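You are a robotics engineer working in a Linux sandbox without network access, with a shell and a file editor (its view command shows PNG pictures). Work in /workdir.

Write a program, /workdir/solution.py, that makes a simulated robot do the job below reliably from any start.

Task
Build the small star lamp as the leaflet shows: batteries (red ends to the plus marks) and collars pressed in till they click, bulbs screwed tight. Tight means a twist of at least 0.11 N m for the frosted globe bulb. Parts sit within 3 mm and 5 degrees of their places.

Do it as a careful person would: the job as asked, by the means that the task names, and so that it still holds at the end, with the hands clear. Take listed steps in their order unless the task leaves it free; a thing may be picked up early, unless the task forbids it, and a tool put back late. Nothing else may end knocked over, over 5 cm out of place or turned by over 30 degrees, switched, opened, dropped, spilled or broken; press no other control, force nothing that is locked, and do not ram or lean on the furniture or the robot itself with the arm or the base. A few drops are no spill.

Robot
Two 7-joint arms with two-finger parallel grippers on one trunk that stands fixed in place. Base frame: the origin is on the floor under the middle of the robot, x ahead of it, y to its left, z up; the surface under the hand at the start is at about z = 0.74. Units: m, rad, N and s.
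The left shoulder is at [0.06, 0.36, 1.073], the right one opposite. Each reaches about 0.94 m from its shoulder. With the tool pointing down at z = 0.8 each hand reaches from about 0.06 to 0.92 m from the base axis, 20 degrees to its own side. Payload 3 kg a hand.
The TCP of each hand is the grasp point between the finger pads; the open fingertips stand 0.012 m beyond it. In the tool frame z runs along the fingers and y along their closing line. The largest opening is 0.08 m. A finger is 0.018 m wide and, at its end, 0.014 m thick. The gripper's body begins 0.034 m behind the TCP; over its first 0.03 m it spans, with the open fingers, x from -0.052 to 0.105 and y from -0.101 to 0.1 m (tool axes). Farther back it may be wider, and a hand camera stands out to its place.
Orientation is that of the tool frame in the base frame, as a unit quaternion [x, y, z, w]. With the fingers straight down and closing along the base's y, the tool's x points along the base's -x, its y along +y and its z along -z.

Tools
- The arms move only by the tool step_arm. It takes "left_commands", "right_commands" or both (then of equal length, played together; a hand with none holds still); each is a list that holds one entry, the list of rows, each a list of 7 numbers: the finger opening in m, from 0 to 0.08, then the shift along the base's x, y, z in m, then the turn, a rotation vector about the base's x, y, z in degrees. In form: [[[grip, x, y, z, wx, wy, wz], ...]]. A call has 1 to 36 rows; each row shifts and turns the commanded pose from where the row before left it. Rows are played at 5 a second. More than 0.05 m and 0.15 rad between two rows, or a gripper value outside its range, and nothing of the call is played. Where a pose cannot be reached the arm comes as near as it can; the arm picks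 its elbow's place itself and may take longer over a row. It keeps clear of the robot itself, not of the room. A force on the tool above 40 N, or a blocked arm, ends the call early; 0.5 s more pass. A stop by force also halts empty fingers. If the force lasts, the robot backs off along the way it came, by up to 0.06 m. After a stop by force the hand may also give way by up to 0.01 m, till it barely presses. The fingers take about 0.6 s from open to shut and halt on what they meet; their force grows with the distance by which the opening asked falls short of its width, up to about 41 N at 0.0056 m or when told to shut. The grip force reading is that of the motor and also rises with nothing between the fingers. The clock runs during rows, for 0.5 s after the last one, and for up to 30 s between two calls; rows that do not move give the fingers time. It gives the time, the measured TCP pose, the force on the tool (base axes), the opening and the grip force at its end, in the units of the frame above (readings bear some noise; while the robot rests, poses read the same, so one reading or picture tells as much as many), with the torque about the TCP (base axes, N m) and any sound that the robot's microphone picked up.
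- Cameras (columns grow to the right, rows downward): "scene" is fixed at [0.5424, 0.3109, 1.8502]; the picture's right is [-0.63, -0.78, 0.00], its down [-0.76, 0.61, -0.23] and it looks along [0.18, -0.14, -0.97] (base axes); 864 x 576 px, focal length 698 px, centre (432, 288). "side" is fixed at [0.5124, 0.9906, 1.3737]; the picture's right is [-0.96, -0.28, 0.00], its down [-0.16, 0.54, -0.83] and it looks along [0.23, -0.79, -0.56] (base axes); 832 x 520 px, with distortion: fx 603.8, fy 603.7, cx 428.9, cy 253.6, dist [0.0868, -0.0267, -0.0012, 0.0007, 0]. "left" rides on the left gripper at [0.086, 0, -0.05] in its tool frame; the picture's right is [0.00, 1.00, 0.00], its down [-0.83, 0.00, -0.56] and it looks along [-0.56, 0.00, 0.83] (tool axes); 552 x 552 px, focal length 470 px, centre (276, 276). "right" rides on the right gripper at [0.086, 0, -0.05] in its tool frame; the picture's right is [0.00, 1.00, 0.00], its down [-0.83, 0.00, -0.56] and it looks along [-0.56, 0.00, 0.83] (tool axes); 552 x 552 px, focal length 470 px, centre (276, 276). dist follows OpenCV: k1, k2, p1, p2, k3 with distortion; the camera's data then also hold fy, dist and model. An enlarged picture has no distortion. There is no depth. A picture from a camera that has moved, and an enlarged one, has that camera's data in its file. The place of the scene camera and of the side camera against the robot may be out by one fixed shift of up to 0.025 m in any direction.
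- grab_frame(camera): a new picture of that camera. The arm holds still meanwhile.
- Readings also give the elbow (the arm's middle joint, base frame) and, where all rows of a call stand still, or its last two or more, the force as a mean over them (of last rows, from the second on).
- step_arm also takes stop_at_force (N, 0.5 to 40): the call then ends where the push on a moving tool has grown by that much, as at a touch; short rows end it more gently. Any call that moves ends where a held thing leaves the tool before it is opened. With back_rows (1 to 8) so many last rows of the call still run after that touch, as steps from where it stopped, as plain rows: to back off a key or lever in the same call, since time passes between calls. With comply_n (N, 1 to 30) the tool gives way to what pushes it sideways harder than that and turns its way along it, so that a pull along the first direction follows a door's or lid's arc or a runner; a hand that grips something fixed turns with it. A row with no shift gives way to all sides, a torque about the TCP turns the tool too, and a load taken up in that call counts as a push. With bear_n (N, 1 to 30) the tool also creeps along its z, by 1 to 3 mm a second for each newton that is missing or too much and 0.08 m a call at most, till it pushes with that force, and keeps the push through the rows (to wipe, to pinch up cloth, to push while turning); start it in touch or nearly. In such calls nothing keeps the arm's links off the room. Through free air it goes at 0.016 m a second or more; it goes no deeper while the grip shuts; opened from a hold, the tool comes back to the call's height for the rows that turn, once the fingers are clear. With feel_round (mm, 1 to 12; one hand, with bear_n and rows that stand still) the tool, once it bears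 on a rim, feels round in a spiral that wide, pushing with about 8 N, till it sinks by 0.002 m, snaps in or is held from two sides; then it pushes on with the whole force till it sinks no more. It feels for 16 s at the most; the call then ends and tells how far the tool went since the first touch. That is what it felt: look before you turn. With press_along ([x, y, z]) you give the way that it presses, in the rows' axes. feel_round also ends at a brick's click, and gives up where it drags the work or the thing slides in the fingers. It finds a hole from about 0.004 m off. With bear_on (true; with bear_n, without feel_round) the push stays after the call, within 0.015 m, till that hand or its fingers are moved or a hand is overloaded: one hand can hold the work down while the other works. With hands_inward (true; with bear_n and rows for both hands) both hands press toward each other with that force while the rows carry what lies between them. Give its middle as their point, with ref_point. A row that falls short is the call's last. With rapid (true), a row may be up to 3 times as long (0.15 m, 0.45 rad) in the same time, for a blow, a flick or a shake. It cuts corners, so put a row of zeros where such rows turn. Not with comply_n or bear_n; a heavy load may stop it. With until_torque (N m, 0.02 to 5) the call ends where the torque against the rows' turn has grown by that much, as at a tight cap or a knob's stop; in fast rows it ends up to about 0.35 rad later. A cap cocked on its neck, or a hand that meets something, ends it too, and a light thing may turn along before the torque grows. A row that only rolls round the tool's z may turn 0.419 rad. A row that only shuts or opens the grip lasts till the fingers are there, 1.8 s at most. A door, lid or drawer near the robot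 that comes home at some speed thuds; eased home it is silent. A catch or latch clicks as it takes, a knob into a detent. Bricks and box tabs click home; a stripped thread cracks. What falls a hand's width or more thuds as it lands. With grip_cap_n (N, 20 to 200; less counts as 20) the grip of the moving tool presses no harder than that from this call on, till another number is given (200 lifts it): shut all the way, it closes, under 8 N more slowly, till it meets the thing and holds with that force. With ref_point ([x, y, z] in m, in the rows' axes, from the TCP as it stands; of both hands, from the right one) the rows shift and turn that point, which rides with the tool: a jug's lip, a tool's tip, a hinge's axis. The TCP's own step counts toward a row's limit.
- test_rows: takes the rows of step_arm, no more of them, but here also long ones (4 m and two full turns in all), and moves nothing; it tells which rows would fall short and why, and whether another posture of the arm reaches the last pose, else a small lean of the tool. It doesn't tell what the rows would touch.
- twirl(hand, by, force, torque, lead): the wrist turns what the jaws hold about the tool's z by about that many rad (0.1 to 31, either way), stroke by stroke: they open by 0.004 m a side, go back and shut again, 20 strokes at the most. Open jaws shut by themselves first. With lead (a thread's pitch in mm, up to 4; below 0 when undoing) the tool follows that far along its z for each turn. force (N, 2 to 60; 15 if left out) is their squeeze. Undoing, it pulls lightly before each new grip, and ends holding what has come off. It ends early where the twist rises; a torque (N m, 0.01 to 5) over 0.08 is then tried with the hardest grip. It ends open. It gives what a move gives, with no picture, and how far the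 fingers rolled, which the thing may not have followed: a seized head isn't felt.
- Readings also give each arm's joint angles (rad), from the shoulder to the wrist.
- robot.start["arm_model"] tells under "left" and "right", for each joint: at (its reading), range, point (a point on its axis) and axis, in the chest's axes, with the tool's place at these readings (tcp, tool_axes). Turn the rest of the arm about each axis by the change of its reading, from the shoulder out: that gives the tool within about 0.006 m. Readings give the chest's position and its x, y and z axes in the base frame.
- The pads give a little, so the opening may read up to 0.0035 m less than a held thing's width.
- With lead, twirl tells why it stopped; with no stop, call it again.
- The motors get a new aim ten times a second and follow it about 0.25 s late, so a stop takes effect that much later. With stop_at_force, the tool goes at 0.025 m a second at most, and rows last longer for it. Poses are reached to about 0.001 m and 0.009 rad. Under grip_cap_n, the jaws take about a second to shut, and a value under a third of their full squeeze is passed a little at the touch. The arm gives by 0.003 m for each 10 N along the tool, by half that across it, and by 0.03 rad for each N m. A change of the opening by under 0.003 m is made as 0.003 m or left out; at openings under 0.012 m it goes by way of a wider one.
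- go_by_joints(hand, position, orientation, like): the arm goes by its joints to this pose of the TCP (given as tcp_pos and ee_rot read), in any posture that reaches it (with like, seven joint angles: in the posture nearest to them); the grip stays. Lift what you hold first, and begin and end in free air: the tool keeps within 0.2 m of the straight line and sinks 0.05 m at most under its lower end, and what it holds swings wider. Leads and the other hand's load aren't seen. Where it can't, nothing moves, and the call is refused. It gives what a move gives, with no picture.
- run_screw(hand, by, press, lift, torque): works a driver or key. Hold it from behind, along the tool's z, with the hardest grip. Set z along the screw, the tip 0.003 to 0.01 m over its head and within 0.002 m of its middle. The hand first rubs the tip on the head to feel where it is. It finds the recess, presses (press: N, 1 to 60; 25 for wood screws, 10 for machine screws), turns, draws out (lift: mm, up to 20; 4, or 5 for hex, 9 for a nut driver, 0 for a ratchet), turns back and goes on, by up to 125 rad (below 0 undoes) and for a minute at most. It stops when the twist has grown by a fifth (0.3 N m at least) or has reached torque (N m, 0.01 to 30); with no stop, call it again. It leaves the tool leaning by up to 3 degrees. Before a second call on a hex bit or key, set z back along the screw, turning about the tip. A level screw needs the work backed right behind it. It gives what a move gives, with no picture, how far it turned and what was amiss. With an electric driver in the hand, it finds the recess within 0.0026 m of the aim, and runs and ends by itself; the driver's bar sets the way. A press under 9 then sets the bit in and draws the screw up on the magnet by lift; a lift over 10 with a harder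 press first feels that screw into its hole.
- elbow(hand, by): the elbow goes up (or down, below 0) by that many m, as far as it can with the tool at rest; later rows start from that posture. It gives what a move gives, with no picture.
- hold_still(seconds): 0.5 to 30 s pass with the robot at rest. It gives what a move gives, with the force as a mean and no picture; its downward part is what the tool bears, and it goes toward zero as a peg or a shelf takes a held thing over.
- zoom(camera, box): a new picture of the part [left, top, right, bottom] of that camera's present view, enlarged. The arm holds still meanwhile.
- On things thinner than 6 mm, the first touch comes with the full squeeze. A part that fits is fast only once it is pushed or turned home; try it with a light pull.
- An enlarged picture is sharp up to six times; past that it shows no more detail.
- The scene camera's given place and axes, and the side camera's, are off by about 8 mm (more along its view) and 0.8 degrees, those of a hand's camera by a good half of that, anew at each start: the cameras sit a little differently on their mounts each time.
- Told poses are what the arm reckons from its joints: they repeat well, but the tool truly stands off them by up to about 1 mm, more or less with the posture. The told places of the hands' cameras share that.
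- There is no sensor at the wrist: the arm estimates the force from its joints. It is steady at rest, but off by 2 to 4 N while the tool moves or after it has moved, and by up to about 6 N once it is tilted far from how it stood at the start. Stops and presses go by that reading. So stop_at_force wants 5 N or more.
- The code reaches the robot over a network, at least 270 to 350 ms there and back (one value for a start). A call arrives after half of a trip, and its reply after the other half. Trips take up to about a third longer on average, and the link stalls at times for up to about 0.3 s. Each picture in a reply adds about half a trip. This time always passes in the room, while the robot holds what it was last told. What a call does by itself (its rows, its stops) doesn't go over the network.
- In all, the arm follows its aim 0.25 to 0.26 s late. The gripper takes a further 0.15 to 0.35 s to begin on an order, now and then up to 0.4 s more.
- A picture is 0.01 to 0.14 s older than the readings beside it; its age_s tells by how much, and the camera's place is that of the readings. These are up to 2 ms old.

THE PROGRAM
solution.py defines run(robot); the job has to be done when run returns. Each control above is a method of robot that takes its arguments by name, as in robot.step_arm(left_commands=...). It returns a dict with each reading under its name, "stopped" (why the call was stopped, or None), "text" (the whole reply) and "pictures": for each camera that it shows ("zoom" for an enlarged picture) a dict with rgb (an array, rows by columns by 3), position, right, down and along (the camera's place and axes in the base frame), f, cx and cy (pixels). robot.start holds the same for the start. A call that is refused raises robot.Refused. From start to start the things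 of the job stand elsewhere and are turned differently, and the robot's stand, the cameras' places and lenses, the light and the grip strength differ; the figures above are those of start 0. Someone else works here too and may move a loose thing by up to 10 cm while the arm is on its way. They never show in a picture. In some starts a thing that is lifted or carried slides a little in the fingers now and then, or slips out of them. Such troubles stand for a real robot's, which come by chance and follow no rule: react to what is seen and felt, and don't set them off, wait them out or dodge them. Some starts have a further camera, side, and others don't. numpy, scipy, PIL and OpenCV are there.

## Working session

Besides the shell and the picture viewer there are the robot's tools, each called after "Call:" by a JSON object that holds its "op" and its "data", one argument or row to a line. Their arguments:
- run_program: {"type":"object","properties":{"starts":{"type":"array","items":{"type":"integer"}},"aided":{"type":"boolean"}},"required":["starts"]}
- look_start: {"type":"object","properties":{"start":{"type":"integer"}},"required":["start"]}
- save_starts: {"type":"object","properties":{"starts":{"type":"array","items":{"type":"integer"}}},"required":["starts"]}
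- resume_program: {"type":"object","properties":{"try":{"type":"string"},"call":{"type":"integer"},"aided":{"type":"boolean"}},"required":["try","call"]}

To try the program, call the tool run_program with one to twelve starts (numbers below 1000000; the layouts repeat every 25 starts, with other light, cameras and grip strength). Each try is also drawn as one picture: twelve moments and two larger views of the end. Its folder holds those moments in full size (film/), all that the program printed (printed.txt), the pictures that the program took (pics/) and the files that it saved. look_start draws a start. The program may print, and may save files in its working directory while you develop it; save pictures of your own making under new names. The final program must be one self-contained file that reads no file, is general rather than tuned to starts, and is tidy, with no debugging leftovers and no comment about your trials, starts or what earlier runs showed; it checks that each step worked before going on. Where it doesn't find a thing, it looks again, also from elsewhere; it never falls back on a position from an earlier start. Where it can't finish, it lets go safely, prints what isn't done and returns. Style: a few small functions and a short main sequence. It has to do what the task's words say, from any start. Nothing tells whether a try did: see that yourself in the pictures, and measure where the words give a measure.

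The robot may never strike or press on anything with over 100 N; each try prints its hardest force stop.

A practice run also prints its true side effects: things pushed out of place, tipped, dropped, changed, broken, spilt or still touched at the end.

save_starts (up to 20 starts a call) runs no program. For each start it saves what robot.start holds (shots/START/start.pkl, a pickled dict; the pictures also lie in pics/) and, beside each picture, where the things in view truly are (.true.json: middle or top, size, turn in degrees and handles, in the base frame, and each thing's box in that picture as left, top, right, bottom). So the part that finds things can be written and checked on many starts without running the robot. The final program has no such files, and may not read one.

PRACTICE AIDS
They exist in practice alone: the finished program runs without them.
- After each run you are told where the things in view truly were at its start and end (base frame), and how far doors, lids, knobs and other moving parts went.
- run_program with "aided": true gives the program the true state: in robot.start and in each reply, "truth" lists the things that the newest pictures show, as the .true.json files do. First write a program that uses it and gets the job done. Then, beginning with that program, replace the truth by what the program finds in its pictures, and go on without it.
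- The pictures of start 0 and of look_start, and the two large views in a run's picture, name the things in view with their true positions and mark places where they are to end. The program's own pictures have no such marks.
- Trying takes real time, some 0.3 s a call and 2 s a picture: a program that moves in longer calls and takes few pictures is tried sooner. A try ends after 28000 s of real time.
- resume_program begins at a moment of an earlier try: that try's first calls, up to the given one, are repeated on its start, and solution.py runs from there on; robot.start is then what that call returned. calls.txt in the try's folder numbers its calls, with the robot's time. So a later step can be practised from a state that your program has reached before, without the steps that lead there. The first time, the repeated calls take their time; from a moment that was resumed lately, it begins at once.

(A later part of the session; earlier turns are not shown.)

View /workdir/view/end047.png

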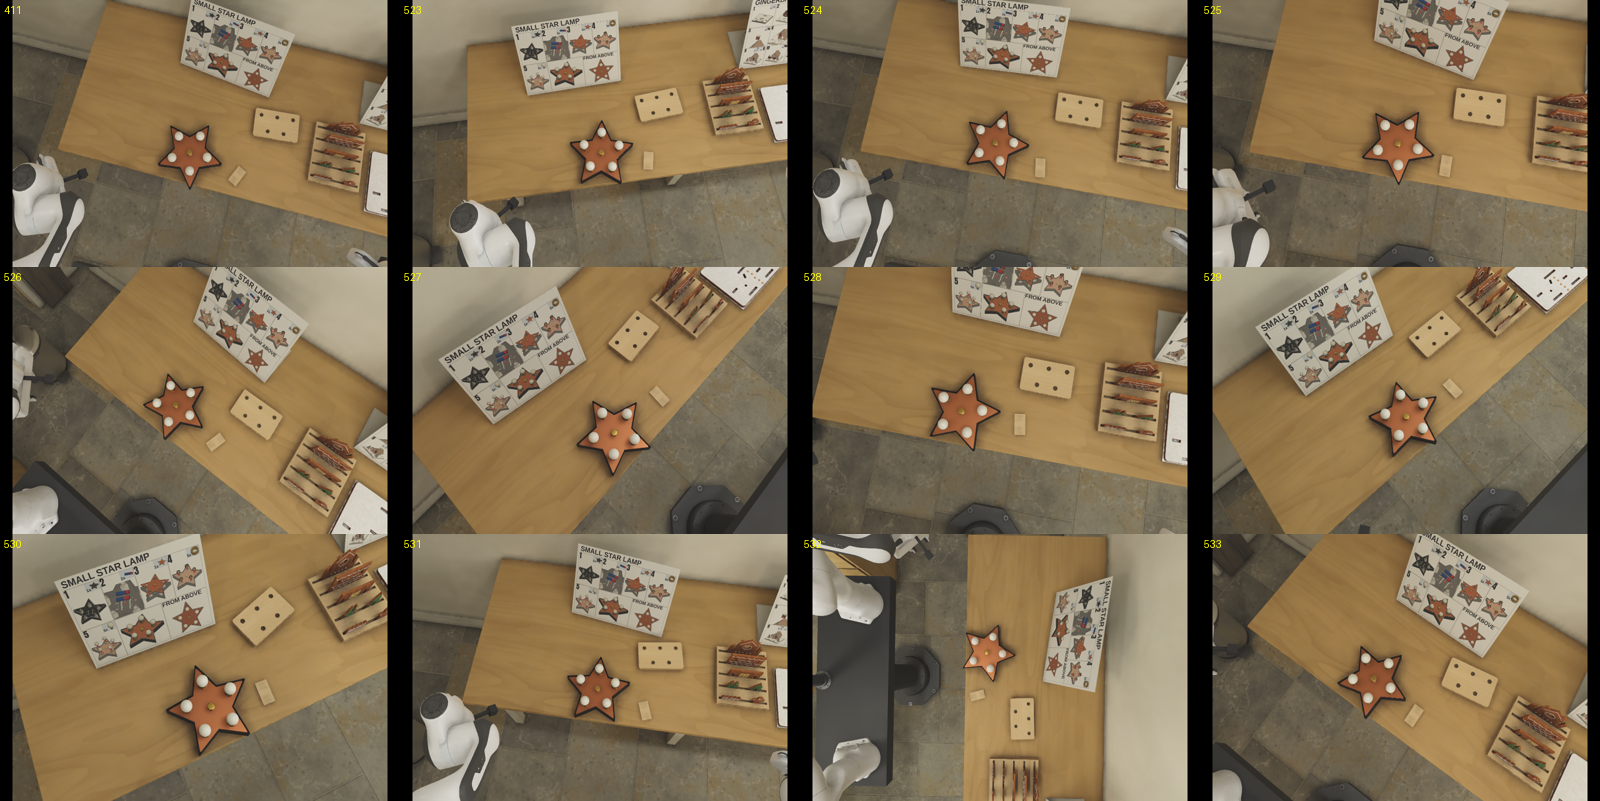

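View /workdir/runs/047_start523/film.png

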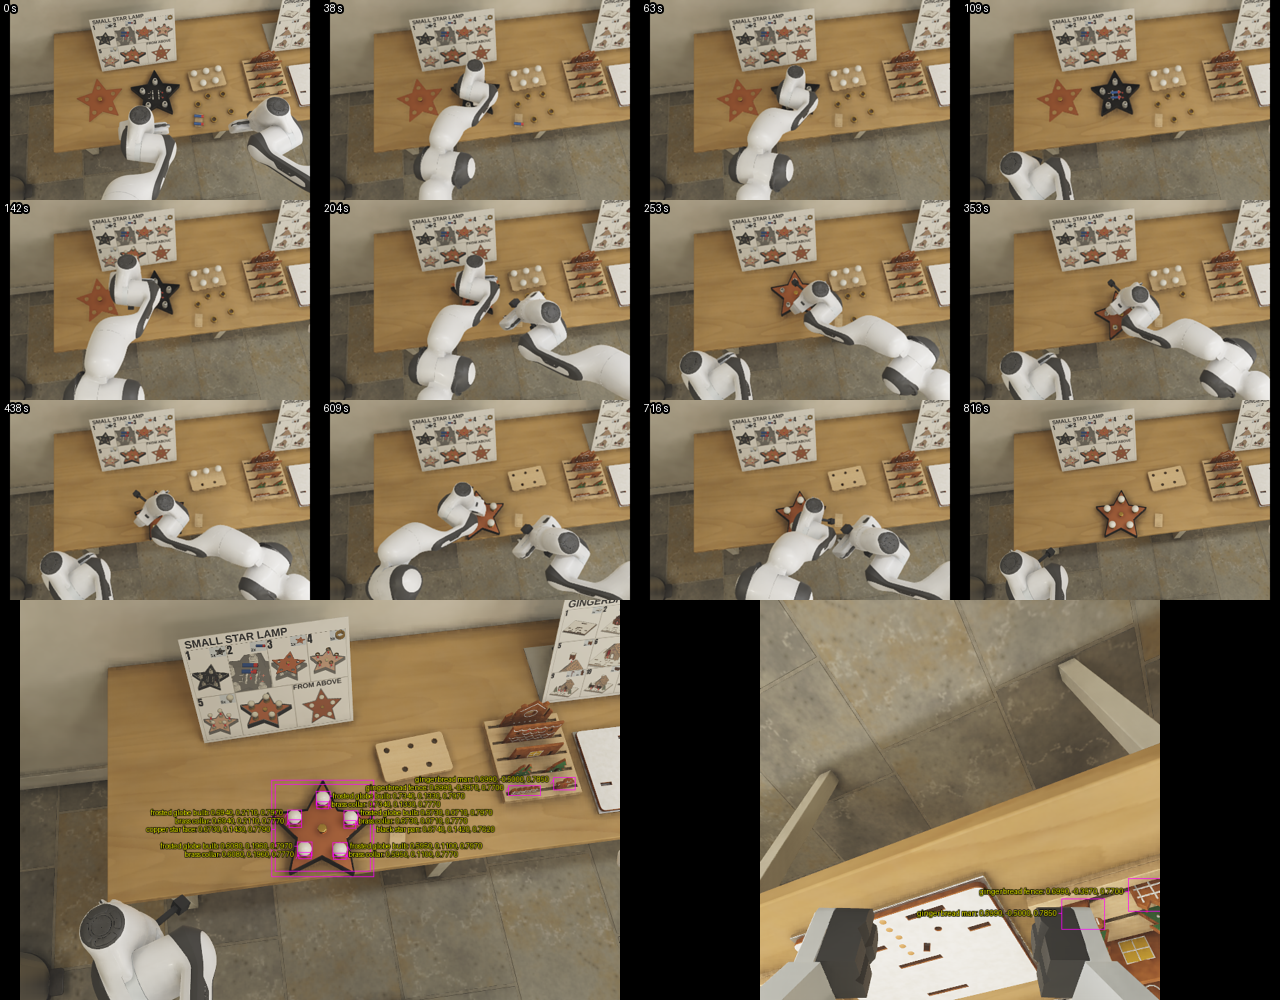

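Call:
{"op": "run_program", "data": {
  "starts": [634,635,636,637,638,639,640,641,642,643,644,645],
  "aided": false
}}

```text
start 634: the program ran to its end; ended at 722 s after 385 calls; force stops 0; side effects: none; picture: runs/048_start634/film.png
truly, at the start (base frame, m): black star pan middle [0.78, 0.143, 0.762], turned -85.0 degrees; copper star face middle [0.719, 0.462, 0.753], turned -86.0 degrees; blue battery middle [0.617, -0.054, 0.753], turned -93.0 degrees; blue battery middle [0.658, -0.056, 0.753], turned -93.0 degrees; brass collar middle [0.724, -0.059, 0.747], turned -72.0 degrees; brass collar middle [0.712, -0.125, 0.747], turned -102.0 degrees; brass collar middle [0.707, -0.218, 0.747], turned -87.0 degrees; brass collar middle [0.635, -0.125, 0.747], turned -93.0 degrees; brass collar middle [0.638, -0.197, 0.747], turned -71.0 degrees; frosted globe bulb middle [0.867, -0.067, 0.773], turned -84.0 degrees; frosted globe bulb middle [0.874, -0.134, 0.773], turned -84.0 degrees; frosted globe bulb middle [0.882, -0.202, 0.773], turned -84.0 degrees; frosted globe bulb middle [0.807, -0.107, 0.773], turned -84.0 degrees; frosted globe bulb middle [0.814, -0.175, 0.773], turned -84.0 degrees; battery rest middle [0.637, -0.055, 0.744], turned -93.0 degrees; gingerbread fence middle [0.699, -0.397, 0.77], turned -90.0 degrees
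truly, at the end (base frame, m): black star pan middle [0.664, 0.146, 0.762], turned -104.0 degrees; copper star face middle [0.652, 0.137, 0.779], turned -176.0 degrees; blue battery middle [0.637, 0.152, 0.756], turned -104.0 degrees; blue battery middle [0.665, 0.145, 0.756], turned -104.0 degrees; brass collar middle [0.583, 0.121, 0.777], turned -81.0 degrees; brass collar middle [0.604, 0.206, 0.777], turned -101.0 degrees; brass collar middle [0.691, 0.211, 0.777], turned -78.0 degrees; brass collar middle [0.656, 0.075, 0.777], turned -100.0 degrees; brass collar middle [0.723, 0.13, 0.777], turned -49.0 degrees; frosted globe bulb middle [0.583, 0.121, 0.797], turned -83.0 degrees; frosted globe bulb middle [0.604, 0.206, 0.797], turned -74.0 degrees; frosted globe bulb middle [0.656, 0.075, 0.797], turned -79.0 degrees; frosted globe bulb middle [0.691, 0.211, 0.797], turned -79.0 degrees; frosted globe bulb middle [0.723, 0.13, 0.797], turned -80.0 degrees; gingerbread man middle [0.699, -0.5, 0.785], turned -90.0 degrees; gingerbread fence middle [0.699, -0.397, 0.77], turned -90.0 degrees

start 635: the program ran to its end; ended at 712 s after 391 calls; force stops 0; side effects: none; picture: runs/048_start635/film.png
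truly, at the start (base frame, m): black star pan middle [0.724, 0.132, 0.762], turned -93.0 degrees; copper star face middle [0.774, 0.464, 0.753], turned -102.0 degrees; blue battery middle [0.605, -0.051, 0.753], turned -98.0 degrees; blue battery middle [0.646, -0.056, 0.753], turned -97.0 degrees; brass collar middle [0.706, -0.045, 0.747], turned -89.0 degrees; brass collar middle [0.721, -0.1, 0.747], turned -86.0 degrees; brass collar middle [0.725, -0.153, 0.747], turned -111.0 degrees; brass collar middle [0.611, -0.142, 0.747], turned -52.0 degrees; brass collar middle [0.707, -0.237, 0.747], turned -69.0 degrees; frosted globe bulb middle [0.863, -0.058, 0.773], turned -83.0 degrees; frosted globe bulb middle [0.872, -0.125, 0.773], turned -83.0 degrees; frosted globe bulb middle [0.88, -0.193, 0.773], turned -83.0 degrees; frosted globe bulb middle [0.804, -0.099, 0.773], turned -83.0 degrees; frosted globe bulb middle [0.812, -0.167, 0.773], turned -83.0 degrees; gingerbread fence middle [0.699, -0.397, 0.77], turned -90.0 degrees; flat-topped fir biscuit middle [0.749, -0.402, 0.785], turned -90.0 degrees
truly, at the end (base frame, m): black star pan middle [0.666, 0.141, 0.762], turned -104.0 degrees; copper star face middle [0.665, 0.141, 0.78], turned -103.0 degrees; blue battery middle [0.64, 0.147, 0.756], turned -104.0 degrees; blue battery middle [0.668, 0.14, 0.756], turned -104.0 degrees; brass collar middle [0.585, 0.116, 0.777], turned -87.0 degrees; brass collar middle [0.659, 0.07, 0.777], turned -107.0 degrees; brass collar middle [0.726, 0.126, 0.777], turned -109.0 degrees; brass collar middle [0.606, 0.2, 0.777], turned -41.0 degrees; brass collar middle [0.692, 0.207, 0.777], turned -54.0 degrees; frosted globe bulb middle [0.585, 0.116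, 0.797], turned -82.0 degrees; frosted globe bulb middle [0.606, 0.2, 0.797], turned -73.0 degrees; frosted globe bulb middle [0.659, 0.07, 0.797], turned -79.0 degrees; frosted globe bulb middle [0.692, 0.207, 0.797], turned -77.0 degrees; frosted globe bulb middle [0.726, 0.126, 0.797], turned -79.0 degrees; gingerbread man middle [0.699, -0.5, 0.785], turned -90.0 degrees; gingerbread fence middle [0.699, -0.397, 0.77], turned -90.0 degrees

start 636: the program ran to its end; ended at 737 s after 387 calls; force stops 0; side effects: none; picture: runs/048_start636/film.png
truly, at the start (base frame, m): black star pan middle [0.799, 0.136, 0.762], turned -83.0 degrees; copper star face middle [0.747, 0.466, 0.753], turned -112.0 degrees; blue battery middle [0.607, -0.053, 0.753], turned -117.0 degrees; blue battery middle [0.644, -0.072, 0.753], turned -117.0 degrees; brass collar middle [0.621, 0.059, 0.747], turned -111.0 degrees; brass collar middle [0.74, -0.126, 0.747], turned -98.0 degrees; brass collar middle [0.747, -0.233, 0.747], turned -111.0 degrees; brass collar middle [0.67, -0.145, 0.747], turned -75.0 degrees; brass collar middle [0.744, -0.072, 0.747], turned -122.0 degrees; frosted globe bulb middle [0.89, -0.111, 0.773], turned -86.0 degrees; frosted globe bulb middle [0.895, -0.179, 0.773], turned -86.0 degrees; frosted globe bulb middle [0.9, -0.247, 0.773], turned -86.0 degrees; frosted globe bulb middle [0.828, -0.15, 0.773], turned -86.0 degrees; frosted globe bulb middle [0.833, -0.217, 0.773], turned -86.0 degrees; gingerbread fence middle [0.699, -0.397, 0.77], turned -90.0 degrees; flat-topped fir biscuit middle [0.749, -0.402, 0.785], turned -90.0 degrees
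truly, at the end (base frame, m): black star pan middle [0.673, 0.143, 0.762], turned -100.0 degrees; copper star face middle [0.661, 0.134, 0.779], turned -171.0 degrees; blue battery middle [0.646, 0.148, 0.756], turned -99.0 degrees; blue battery middle [0.674, 0.143, 0.756], turned -99.0 degrees; brass collar middle [0.594, 0.112, 0.777], turned -131.0 degrees; brass collar middle [0.694, 0.211, 0.777], turned -86.0 degrees; brass collar middle [0.671, 0.072, 0.777], turned -102.0 degrees; brass collar middle [0.733, 0.133, 0.777], turned -72.0 degrees; brass collar middle [0.608, 0.198, 0.777], turned -132.0 degrees; frosted globe bulb middle [0.594, 0.112, 0.797], turned -78.0 degrees; frosted globe bulb middle [0.608, 0.198, 0.797], turned -68.0 degrees; frosted globe bulb middle [0.671, 0.072, 0.797], turned -74.0 degrees; frosted globe bulb middle [0.694, 0.211, 0.797], turned -73.0 degrees; frosted globe bulb middle [0.733, 0.133, 0.797], turned -74.0 degrees; gingerbread man middle [0.699, -0.5, 0.785], turned -90.0 degrees; gingerbread fence middle [0.699, -0.397, 0.77], turned -90.0 degrees

start 637: the program ran to its end; ended at 688 s after 373 calls; force stops 0; side effects: none; picture: runs/048_start637/film.png
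truly, at the start (base frame, m): black star pan middle [0.742, 0.131, 0.762], turned -85.0 degrees; copper star face middle [0.763, 0.455, 0.753], turned -70.0 degrees; blue battery middle [0.603, -0.057, 0.753], turned -97.0 degrees; blue battery middle [0.644, -0.062, 0.753], turned -97.0 degrees; brass collar middle [0.742, -0.052, 0.747], turned -69.0 degrees; brass collar middle [0.722, -0.131, 0.747], turned -92.0 degrees; brass collar middle [0.732, -0.217, 0.747], turned -70.0 degrees; brass collar middle [0.592, -0.132, 0.747], turned -62.0 degrees; brass collar middle [0.612, -0.242, 0.747], turned -105.0 degrees; frosted globe bulb middle [0.894, -0.116, 0.773], turned -100.0 degrees; frosted globe bulb middle [0.882, -0.183, 0.773], turned -100.0 degrees; frosted globe bulb middle [0.871, -0.25, 0.773], turned -100.0 degrees; frosted globe bulb middle [0.825, -0.139, 0.773], turned -100.0 degrees; frosted globe bulb middle [0.813, -0.206, 0.773], turned -100.0 degrees; gingerbread fence middle [0.699, -0.397, 0.77], turned -90.0 degrees; flat-topped fir biscuit middle [0.749, -0.402, 0.785], turned -90.0 degrees
truly, at the end (base frame, m): black star pan middle [0.675, 0.146, 0.762], turned -89.0 degrees; copper star face middle [0.665, 0.134, 0.779], turned -161.0 degrees; blue battery middle [0.647, 0.146, 0.756], turned -89.0 degrees; blue battery middle [0.676, 0.146, 0.756], turned -89.0 degrees; brass collar middle [0.602, 0.101, 0.777], turned -62.0 degrees; brass collar middle [0.601, 0.188, 0.777], turned -73.0 degrees; brass collar middle [0.684, 0.216, 0.777], turned -42.0 degrees; brass collar middle [0.686, 0.076, 0.777], turned -58.0 degrees; brass collar middle [0.736, 0.147, 0.777], turned -83.0 degrees; frosted globe bulb middle [0.602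, 0.101, 0.797], turned -81.0 degrees; frosted globe bulb middle [0.601, 0.188, 0.797], turned -73.0 degrees; frosted globe bulb middle [0.686, 0.076, 0.797], turned -75.0 degrees; frosted globe bulb middle [0.684, 0.216, 0.797], turned -78.0 degrees; frosted globe bulb middle [0.736, 0.147, 0.797], turned -79.0 degrees; gingerbread man middle [0.699, -0.5, 0.785], turned -90.0 degrees; gingerbread fence middle [0.699, -0.397, 0.77], turned -90.0 degrees

start 638: the program ran to its end; ended at 790 s after 429 calls; force stops 0; side effects: none; picture: runs/048_start638/film.png
truly, at the start (base frame, m): black star pan middle [0.716, 0.124, 0.762], turned -90.0 degrees; copper star face middle [0.757, 0.464, 0.753], turned -97.0 degrees; blue battery middle [0.6, -0.067, 0.753], turned -72.0 degrees; blue battery middle [0.639, -0.054, 0.753], turned -72.0 degrees; brass collar middle [0.722, -0.075, 0.747], turned -104.0 degrees; brass collar middle [0.747, -0.134, 0.747], turned -89.0 degrees; brass collar middle [0.734, -0.248, 0.747], turned -81.0 degrees; brass collar middle [0.657, -0.142, 0.747], turned -66.0 degrees; brass collar middle [0.646, -0.238, 0.747], turned -120.0 degrees; frosted globe bulb middle [0.882, -0.079, 0.773], turned -87.0 degrees; frosted globe bulb middle [0.885, -0.147, 0.773], turned -87.0 degrees; frosted globe bulb middle [0.889, -0.215, 0.773], turned -87.0 degrees; frosted globe bulb middle [0.82, -0.117, 0.773], turned -87.0 degrees; frosted globe bulb middle [0.823, -0.184, 0.773], turned -87.0 degrees; battery rest middle [0.62, -0.06, 0.744], turned -72.0 degrees; gingerbread fence middle [0.699, -0.397, 0.77], turned -90.0 degrees
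truly, at the end (base frame, m): black star pan middle [0.669, 0.139, 0.762], turned -101.0 degrees; copper star face middle [0.657, 0.13, 0.779], turned -172.0 degrees; blue battery middle [0.642, 0.144, 0.756], turned -100.0 degrees; blue battery middle [0.67, 0.139, 0.756], turned -101.0 degrees; brass collar middle [0.589, 0.11, 0.777], turned -101.0 degrees; brass collar middle [0.666, 0.068, 0.777], turned -86.0 degrees; brass collar middle [0.729, 0.128, 0.777], turned -75.0 degrees; brass collar middle [0.605, 0.196, 0.777], turned -55.0 degrees; brass collar middle [0.692, 0.207, 0.777], turned -106.0 degrees; frosted globe bulb middle [0.589, 0.11, 0.797], turned -81.0 degrees; frosted globe bulb middle [0.605, 0.196, 0.797], turned -71.0 degrees; frosted globe bulb middle [0.666, 0.068, 0.797], turned -78.0 degrees; frosted globe bulb middle [0.692, 0.207, 0.797], turned -77.0 degrees; frosted globe bulb middle [0.729, 0.128, 0.797], turned -78.0 degrees; gingerbread man middle [0.699, -0.5, 0.785], turned -90.0 degrees; gingerbread fence middle [0.699, -0.397, 0.77], turned -90.0 degrees
fit_battery: the battery slipped out of the fingers

start 639: the program ran to its end; ended at 739 s after 392 calls; force stops 0; side effects: none; picture: runs/048_start639/film.png
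truly, at the start (base frame, m): black star pan middle [0.797, 0.148, 0.762], turned -94.0 degrees; copper star face middle [0.777, 0.462, 0.753], turned -83.0 degrees; blue battery middle [0.63, -0.048, 0.753], turned -89.0 degrees; blue battery middle [0.671, -0.047, 0.753], turned -89.0 degrees; brass collar middle [0.728, -0.06, 0.747], turned -102.0 degrees; brass collar middle [0.729, -0.131, 0.747], turned -85.0 degrees; brass collar middle [0.731, -0.199, 0.747], turned -110.0 degrees; brass collar middle [0.592, -0.132, 0.747], turned -67.0 degrees; brass collar middle [0.673, -0.199, 0.747], turned -60.0 degrees; frosted globe bulb middle [0.866, -0.062, 0.773], turned -92.0 degrees; frosted globe bulb middle [0.863, -0.13, 0.773], turned -92.0 degrees; frosted globe bulb middle [0.861, -0.198, 0.773], turned -92.0 degrees; frosted globe bulb middle [0.801, -0.093, 0.773], turned -92.0 degrees; frosted globe bulb middle [0.798, -0.161, 0.773], turned -92.0 degrees; gingerbread fence middle [0.699, -0.397, 0.77], turned -90.0 degrees; battery rest middle [0.651, -0.047, 0.744], turned -89.0 degrees
truly, at the end (base frame, m): black star pan middle [0.676, 0.144, 0.762], turned -96.0 degrees; copper star face middle [0.674, 0.144, 0.779], turned -96.0 degrees; blue battery middle [0.649, 0.147, 0.756], turned -96.0 degrees; blue battery middle [0.677, 0.143, 0.756], turned -96.0 degrees; brass collar middle [0.599, 0.108, 0.777], turned -92.0 degrees; brass collar middle [0.678, 0.072, 0.777], turned -80.0 degrees; brass collar middle [0.736, 0.137, 0.777], turned -98.0 degrees; brass collar middle [0.608, 0.195, 0.777], turned -57.0 degrees; brass collar middle [0.694, 0.212, 0.777], turned -43.0 degrees; frosted globe bulb middle [0.599, 0.108, 0.797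], turned -83.0 degrees; frosted globe bulb middle [0.608, 0.195, 0.797], turned -74.0 degrees; frosted globe bulb middle [0.678, 0.072, 0.797], turned -80.0 degrees; frosted globe bulb middle [0.694, 0.212, 0.797], turned -80.0 degrees; frosted globe bulb middle [0.736, 0.137, 0.797], turned -81.0 degrees; gingerbread man middle [0.699, -0.5, 0.785], turned -90.0 degrees; gingerbread fence middle [0.699, -0.397, 0.77], turned -90.0 degrees

start 640: the program ran to its end; ended at 748 s after 378 calls; force stops 0; side effects: none; picture: runs/048_start640/film.png
truly, at the start (base frame, m): black star pan middle [0.769, 0.124, 0.762], turned -86.0 degrees; copper star face middle [0.812, 0.417, 0.753], turned -97.0 degrees; blue battery middle [0.587, -0.062, 0.753], turned -87.0 degrees; blue battery middle [0.628, -0.06, 0.753], turned -87.0 degrees; brass collar middle [0.732, -0.071, 0.747], turned -71.0 degrees; brass collar middle [0.707, -0.138, 0.747], turned -82.0 degrees; brass collar middle [0.72, -0.192, 0.747], turned -61.0 degrees; brass collar middle [0.587, -0.149, 0.747], turned -84.0 degrees; brass collar middle [0.65, -0.256, 0.747], turned -106.0 degrees; frosted globe bulb middle [0.869, -0.07, 0.773], turned -73.0 degrees; frosted globe bulb middle [0.888, -0.136, 0.773], turned -73.0 degrees; frosted globe bulb middle [0.908, -0.201, 0.773], turned -73.0 degrees; frosted globe bulb middle [0.817, -0.121, 0.773], turned -73.0 degrees; frosted globe bulb middle [0.837, -0.186, 0.773], turned -73.0 degrees; battery rest middle [0.608, -0.06, 0.744], turned -87.0 degrees; gingerbread fence middle [0.699, -0.397, 0.77], turned -90.0 degrees
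truly, at the end (base frame, m): black star pan middle [0.674, 0.144, 0.762], turned -92.0 degrees; copper star face middle [0.663, 0.133, 0.779], turned -164.0 degrees; blue battery middle [0.646, 0.145, 0.756], turned -92.0 degrees; blue battery middle [0.675, 0.144, 0.756], turned -92.0 degrees; brass collar middle [0.599, 0.103, 0.777], turned -56.0 degrees; brass collar middle [0.603, 0.19, 0.777], turned -69.0 degrees; brass collar middle [0.686, 0.214, 0.777], turned -38.0 degrees; brass collar middle [0.681, 0.073, 0.777], turned -82.0 degrees; brass collar middle [0.735, 0.141, 0.777], turned -85.0 degrees; frosted globe bulb middle [0.603, 0.19, 0.797], turned -56.0 degrees; frosted globe bulb middle [0.681, 0.073, 0.797], turned -61.0 degrees; frosted globe bulb middle [0.599, 0.103, 0.797], turned -51.0 degrees; frosted globe bulb middle [0.735, 0.141, 0.797], turned -61.0 degrees; frosted globe bulb middle [0.686, 0.214, 0.797], turned -51.0 degrees; gingerbread man middle [0.699, -0.5, 0.785], turned -90.0 degrees; gingerbread fence middle [0.699, -0.397, 0.77], turned -90.0 degrees

start 641: the program ran to its end; ended at 722 s after 377 calls; force stops 0; side effects: none; picture: runs/048_start641/film.png
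truly, at the start (base frame, m): black star pan middle [0.734, 0.127, 0.762], turned -92.0 degrees; copper star face middle [0.765, 0.481, 0.753], turned -102.0 degrees; blue battery middle [0.638, -0.078, 0.753], turned -79.0 degrees; blue battery middle [0.679, -0.07, 0.753], turned -79.0 degrees; brass collar middle [0.746, -0.058, 0.747], turned -100.0 degrees; brass collar middle [0.745, -0.132, 0.747], turned -90.0 degrees; brass collar middle [0.707, -0.207, 0.747], turned -64.0 degrees; brass collar middle [0.617, -0.154, 0.747], turned -90.0 degrees; brass collar middle [0.618, -0.21, 0.747], turned -107.0 degrees; frosted globe bulb middle [0.883, -0.092, 0.773], turned -92.0 degrees; frosted globe bulb middle [0.881, -0.16, 0.773], turned -92.0 degrees; frosted globe bulb middle [0.88, -0.228, 0.773], turned -92.0 degrees; frosted globe bulb middle [0.818, -0.124, 0.773], turned -92.0 degrees; frosted globe bulb middle [0.816, -0.192, 0.773], turned -92.0 degrees; battery rest middle [0.658, -0.074, 0.744], turned -79.0 degrees; gingerbread fence middle [0.699, -0.397, 0.77], turned -90.0 degrees
truly, at the end (base frame, m): black star pan middle [0.671, 0.141, 0.762], turned -95.0 degrees; copper star face middle [0.661, 0.13, 0.779], turned -167.0 degrees; blue battery middle [0.644, 0.143, 0.756], turned -94.0 degrees; blue battery middle [0.673, 0.14, 0.756], turned -95.0 degrees; brass collar middle [0.595, 0.103, 0.777], turned -88.0 degrees; brass collar middle [0.602, 0.19, 0.777], turned -69.0 degrees; brass collar middle [0.732, 0.135, 0.777], turned -49.0 degrees; brass collar middle [0.675, 0.07, 0.777], turned -73.0 degrees; brass collar middle [0.687, 0.21, 0.777], turned -88.0 degrees; frosted globe bulb middle [0.595, 0.103, 0.797], turned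 -80.0 degrees; frosted globe bulb middle [0.602, 0.19, 0.797], turned -69.0 degrees; frosted globe bulb middle [0.675, 0.07, 0.797], turned -75.0 degrees; frosted globe bulb middle [0.687, 0.21, 0.797], turned -75.0 degrees; frosted globe bulb middle [0.732, 0.135, 0.797], turned -76.0 degrees; gingerbread man middle [0.699, -0.5, 0.785], turned -90.0 degrees; gingerbread fence middle [0.699, -0.397, 0.77], turned -90.0 degrees

start 642: the program ran to its end; ended at 723 s after 390 calls; force stops 0; side effects: none; picture: runs/048_start642/film.png
truly, at the start (base frame, m): black star pan middle [0.769, 0.147, 0.762], turned -98.0 degrees; copper star face middle [0.805, 0.459, 0.753], turned -92.0 degrees; blue battery middle [0.637, -0.052, 0.753], turned -84.0 degrees; blue battery middle [0.678, -0.047, 0.753], turned -83.0 degrees; brass collar middle [0.746, -0.06, 0.747], turned -91.0 degrees; brass collar middle [0.737, -0.114, 0.747], turned -121.0 degrees; brass collar middle [0.604, -0.147, 0.747], turned -64.0 degrees; brass collar middle [0.661, -0.153, 0.747], turned -64.0 degrees; brass collar middle [0.715, -0.221, 0.747], turned -115.0 degrees; frosted globe bulb middle [0.887, -0.101, 0.773], turned -96.0 degrees; frosted globe bulb middle [0.879, -0.169, 0.773], turned -96.0 degrees; frosted globe bulb middle [0.872, -0.236, 0.773], turned -96.0 degrees; frosted globe bulb middle [0.819, -0.128, 0.773], turned -96.0 degrees; frosted globe bulb middle [0.812, -0.196, 0.773], turned -96.0 degrees; gingerbread fence middle [0.699, -0.397, 0.77], turned -90.0 degrees; flat-topped fir biscuit middle [0.749, -0.402, 0.785], turned -90.0 degrees
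truly, at the end (base frame, m): black star pan middle [0.678, 0.134, 0.762], turned -101.0 degrees; copper star face middle [0.676, 0.134, 0.78], turned -101.0 degrees; blue battery middle [0.651, 0.139, 0.756], turned -101.0 degrees; blue battery middle [0.679, 0.134, 0.756], turned -101.0 degrees; brass collar middle [0.598, 0.106, 0.777], turned -91.0 degrees; brass collar middle [0.674, 0.063, 0.777], turned -111.0 degrees; brass collar middle [0.615, 0.191, 0.777], turned -56.0 degrees; brass collar middle [0.738, 0.122, 0.777], turned -61.0 degrees; brass collar middle [0.701, 0.201, 0.777], turned -101.0 degrees; frosted globe bulb middle [0.598, 0.106, 0.797], turned -92.0 degrees; frosted globe bulb middle [0.615, 0.191, 0.797], turned -80.0 degrees; frosted globe bulb middle [0.674, 0.063, 0.797], turned -86.0 degrees; frosted globe bulb middle [0.701, 0.201, 0.797], turned -87.0 degrees; frosted globe bulb middle [0.738, 0.122, 0.797], turned -87.0 degrees; gingerbread man middle [0.699, -0.5, 0.785], turned -90.0 degrees; gingerbread fence middle [0.699, -0.397, 0.77], turned -90.0 degrees

start 643: the program ran to its end; ended at 759 s after 405 calls; force stops 0; side effects: none; picture: runs/048_start643/film.png
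truly, at the start (base frame, m): black star pan middle [0.741, 0.13, 0.762], turned -86.0 degrees; copper star face middle [0.783, 0.476, 0.753], turned -86.0 degrees; blue battery middle [0.642, -0.053, 0.753], turned -88.0 degrees; blue battery middle [0.683, -0.052, 0.753], turned -88.0 degrees; brass collar middle [0.737, -0.053, 0.747], turned -93.0 degrees; brass collar middle [0.734, -0.147, 0.747], turned -119.0 degrees; brass collar middle [0.715, -0.207, 0.747], turned -96.0 degrees; brass collar middle [0.648, -0.149, 0.747], turned -80.0 degrees; brass collar middle [0.705, -0.262, 0.747], turned -69.0 degrees; frosted globe bulb middle [0.889, -0.099, 0.773], turned -79.0 degrees; frosted globe bulb middle [0.903, -0.166, 0.773], turned -79.0 degrees; frosted globe bulb middle [0.916, -0.233, 0.773], turned -79.0 degrees; frosted globe bulb middle [0.833, -0.145, 0.773], turned -79.0 degrees; frosted globe bulb middle [0.847, -0.212, 0.773], turned -79.0 degrees; battery rest middle [0.663, -0.052, 0.744], turned -88.0 degrees; gingerbread fence middle [0.699, -0.397, 0.77], turned -90.0 degrees
truly, at the end (base frame, m): black star pan middle [0.669, 0.132, 0.762], turned -102.0 degrees; copper star face middle [0.657, 0.123, 0.78], turned -174.0 degrees; blue battery middle [0.642, 0.138, 0.756], turned -102.0 degrees; blue battery middle [0.67, 0.132, 0.756], turned -102.0 degrees; brass collar middle [0.588, 0.105, 0.777], turned -96.0 degrees; brass collar middle [0.728, 0.119, 0.777], turned -115.0 degrees; brass collar middle [0.664, 0.061, 0.777], turned -103.0 degrees; brass collar middle [0.606, 0.19, 0.777], turned -76.0 degrees; brass collar middle [0.693, 0.199, 0.777], turned -50.0 degrees; frosted globe bulb middle [0.588, 0.105, 0.797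], turned -72.0 degrees; frosted globe bulb middle [0.664, 0.061, 0.797], turned -73.0 degrees; frosted globe bulb middle [0.606, 0.19, 0.797], turned -58.0 degrees; frosted globe bulb middle [0.693, 0.199, 0.797], turned -68.0 degrees; frosted globe bulb middle [0.728, 0.119, 0.797], turned -69.0 degrees; gingerbread man middle [0.699, -0.5, 0.785], turned -90.0 degrees; gingerbread fence middle [0.699, -0.397, 0.77], turned -90.0 degrees
lay_face: the fingers missed the face

start 644: the program ran to its end; ended at 702 s after 380 calls; force stops 0; side effects: none; picture: runs/048_start644/film.png
truly, at the start (base frame, m): black star pan middle [0.709, 0.134, 0.762], turned -83.0 degrees; copper star face middle [0.74, 0.464, 0.753], turned -82.0 degrees; blue battery middle [0.601, -0.058, 0.753], turned -91.0 degrees; blue battery middle [0.642, -0.059, 0.753], turned -91.0 degrees; brass collar middle [0.746, -0.057, 0.747], turned -112.0 degrees; brass collar middle [0.71, -0.129, 0.747], turned -76.0 degrees; brass collar middle [0.718, -0.208, 0.747], turned -94.0 degrees; brass collar middle [0.691, -0.058, 0.747], turned -86.0 degrees; brass collar middle [0.602, -0.2, 0.747], turned -82.0 degrees; frosted globe bulb middle [0.881, -0.108, 0.773], turned -77.0 degrees; frosted globe bulb middle [0.897, -0.174, 0.773], turned -77.0 degrees; frosted globe bulb middle [0.913, -0.24, 0.773], turned -77.0 degrees; frosted globe bulb middle [0.827, -0.155, 0.773], turned -77.0 degrees; frosted globe bulb middle [0.842, -0.222, 0.773], turned -77.0 degrees; battery rest middle [0.622, -0.058, 0.744], turned -91.0 degrees; gingerbread fence middle [0.699, -0.397, 0.77], turned -90.0 degrees
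truly, at the end (base frame, m): black star pan middle [0.675, 0.149, 0.762], turned -95.0 degrees; copper star face middle [0.664, 0.139, 0.78], turned -167.0 degrees; blue battery middle [0.647, 0.152, 0.756], turned -95.0 degrees; blue battery middle [0.676, 0.149, 0.756], turned -95.0 degrees; brass collar middle [0.598, 0.113, 0.777], turned -111.0 degrees; brass collar middle [0.678, 0.078, 0.777], turned -76.0 degrees; brass collar middle [0.691, 0.218, 0.777], turned -74.0 degrees; brass collar middle [0.606, 0.199, 0.777], turned -81.0 degrees; brass collar middle [0.736, 0.144, 0.777], turned -51.0 degrees; frosted globe bulb middle [0.606, 0.199, 0.797], turned -60.0 degrees; frosted globe bulb middle [0.678, 0.078, 0.797], turned -65.0 degrees; frosted globe bulb middle [0.598, 0.113, 0.797], turned -55.0 degrees; frosted globe bulb middle [0.736, 0.144, 0.797], turned -66.0 degrees; frosted globe bulb middle [0.691, 0.218, 0.797], turned -54.0 degrees; gingerbread man middle [0.699, -0.5, 0.785], turned -90.0 degrees; gingerbread fence middle [0.699, -0.397, 0.77], turned -90.0 degrees

start 645: the program ran to its end; ended at 760 s after 412 calls; force stops 0; side effects: none; picture: runs/048_start645/film.png
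truly, at the start (base frame, m): black star pan middle [0.749, 0.142, 0.762], turned -83.0 degrees; copper star face middle [0.768, 0.45, 0.753], turned -103.0 degrees; blue battery middle [0.589, -0.049, 0.753], turned -107.0 degrees; blue battery middle [0.629, -0.061, 0.753], turned -107.0 degrees; brass collar middle [0.709, -0.043, 0.747], turned -57.0 degrees; brass collar middle [0.709, -0.13, 0.747], turned -91.0 degrees; brass collar middle [0.725, -0.21, 0.747], turned -115.0 degrees; brass collar middle [0.598, -0.132, 0.747], turned -74.0 degrees; brass collar middle [0.603, -0.197, 0.747], turned -67.0 degrees; frosted globe bulb middle [0.892, -0.105, 0.773], turned -97.0 degrees; frosted globe bulb middle [0.884, -0.172, 0.773], turned -97.0 degrees; frosted globe bulb middle [0.876, -0.24, 0.773], turned -97.0 degrees; frosted globe bulb middle [0.824, -0.131, 0.773], turned -97.0 degrees; frosted globe bulb middle [0.816, -0.198, 0.773], turned -97.0 degrees; gingerbread fence middle [0.699, -0.397, 0.77], turned -90.0 degrees; battery rest middle [0.609, -0.054, 0.744], turned -107.0 degrees
truly, at the end (base frame, m): black star pan middle [0.672, 0.148, 0.762], turned -108.0 degrees; copper star face middle [0.659, 0.14, 0.78], turned -180.0 degrees; blue battery middle [0.646, 0.156, 0.756], turned -108.0 degrees; blue battery middle [0.673, 0.147, 0.756], turned -107.0 degrees; brass collar middle [0.589, 0.129, 0.777], turned -72.0 degrees; brass collar middle [0.616, 0.211, 0.777], turned -93.0 degrees; brass collar middle [0.703, 0.212, 0.777], turned -127.0 degrees; brass collar middle [0.66, 0.078, 0.777], turned -91.0 degrees; brass collar middle [0.73, 0.129, 0.777], turned -70.0 degrees; frosted globe bulb middle [0.589, 0.129, 0.797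], turned -99.0 degrees; frosted globe bulb middle [0.616, 0.211, 0.797], turned -88.0 degrees; frosted globe bulb middle [0.66, 0.078, 0.797], turned -93.0 degrees; frosted globe bulb middle [0.703, 0.212, 0.797], turned -110.0 degrees; frosted globe bulb middle [0.73, 0.129, 0.797], turned -98.0 degrees; gingerbread man middle [0.699, -0.5, 0.785], turned -90.0 degrees; gingerbread fence middle [0.699, -0.397, 0.77], turned -90.0 degrees
fit_collar: the fingers missed the collar
```

```bash
cd /workdir; md5sum solution.py dev/final_v10.py; python3 - <<'P'
# calls of the tightening phase, as a compact string (s = step, g = picture) with durations
for run in ('048_start645','046_start420'):
    L=[l.split() for l in open(f'runs/{run}/calls.txt') if l[0].isdigit()]
    t=[float(x[1]) for x in L]
    print(run)
    print(' '.join((f"{x[0]}:" if int(x[0])%10==0 else '')+('g' if 'grab' in x[3] else f"s{b-a:.0f}") for x,a,b in list(zip(L[1:],t,t[1:]))[-165:]))
P
ls runs/048_start645/pics | grep png | tail -60 | tr '\n' ' '
```

```text
d9dcea0972b98018dc74334469350709  solution.py
d9dcea0972b98018dc74334469350709  dev/final_v10.py
048_start645
s1 s1 250:g s3 g s2 s2 s2 g s4 g s1 260:g s2 s2 s1 g s6 g s4 g s2 270:g s2 s4 g s2 s3 s2 s4 s1 s4 280:s2 s5 s1 s4 s3 s3 s2 s3 s2 s1 290:g s1 g s1 g s2 s3 g s2 g 300:s2 g s2 s4 s1 s4 s2 s4 s2 s4 310:s2 s4 s2 s3 s2 s4 g s2 g s2 320:g s2 g s2 g s2 s7 g s2 g 330:s1 g s2 s4 s2 s3 s2 s4 s1 s3 340:s2 s4 s1 s3 s2 s4 g s1 g s1 350:g s2 s6 g s2 g s2 g s2 s4 360:g s2 s3 s2 s3 s2 s3 s2 s4 s2 370:s3 s2 s4 s2 s3 s2 s1 g s1 g 380:s2 g s2 s2 g s2 g s2 g s2 390:s4 s1 s3 s2 s4 s1 s3 s2 s4 s2 400:s4 s2 s3 g s2 g s1 g s2 s6 410:g s5 s4
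046_start420
s2 220:s2 s1 g s3 g s2 s2 s2 g s4 230:g s2 g s2 s2 s1 g s6 g s4 240:g s2 g s2 s3 s2 s4 s2 s5 s1 250:s4 s2 s4 s2 s4 s2 s3 g s2 g 260:s2 g s2 s6 g s2 g s1 g s2 270:s4 s2 s4 s2 s4 s1 s4 s2 s6 s2 280:s4 s2 s3 g s2 g s2 g s2 s6 290:g s2 g s2 g s2 s4 s2 s3 s2 300:s6 s2 s4 s2 s4 s2 s4 s2 s3 g 310:s2 g s2 g s2 s7 g s2 g s2 320:g s2 s4 s1 s4 s2 s5 g s2 s4 330:s2 s4 s2 s4 s2 s4 s2 s4 s2 g 340:s2 g s2 g s2 s2 g s2 g s2 350:g s2 s6 s2 s4 s2 s2 g s2 s4 360:s2 s4 s2 s4 s2 s4 s2 s4 s2 s2 370:g s2 g s1 g s2 g s2 g s2 380:s5 g s5 s4
232_right.png 236_right.png 239_right.png 241_right.png 245_right.png 247_right.png 251_right.png 254_right.png 256_right.png 260_right.png 262_right.png 266_right.png 269_right.png 271_right.png 275_right.png 277_right.png 281_right.png 283_right.png 286_right.png 290_right.png 292_right.png 296_right.png 298_right.png 300_right.png 305_right.png 307_right.png 309_left.png 311_right.png 314_right.png 333_right.png 335_right.png 337_right.png 340_left.png 342_left.png 344_right.png 361_right.png 363_right.png 365_right.png 367_right.png 369_right.png 372_left.png 374_left.png 376_right.png 392_right.png 394_right.png 396_right.png 400_left.png 402_left.png 404_right.png 407_right.png 425_right.png 427_right.png 429_right.png 432_left.png 434_left.png 436_right.png 452_right.png 454_right.png 457_right.png 460_left.png 
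```

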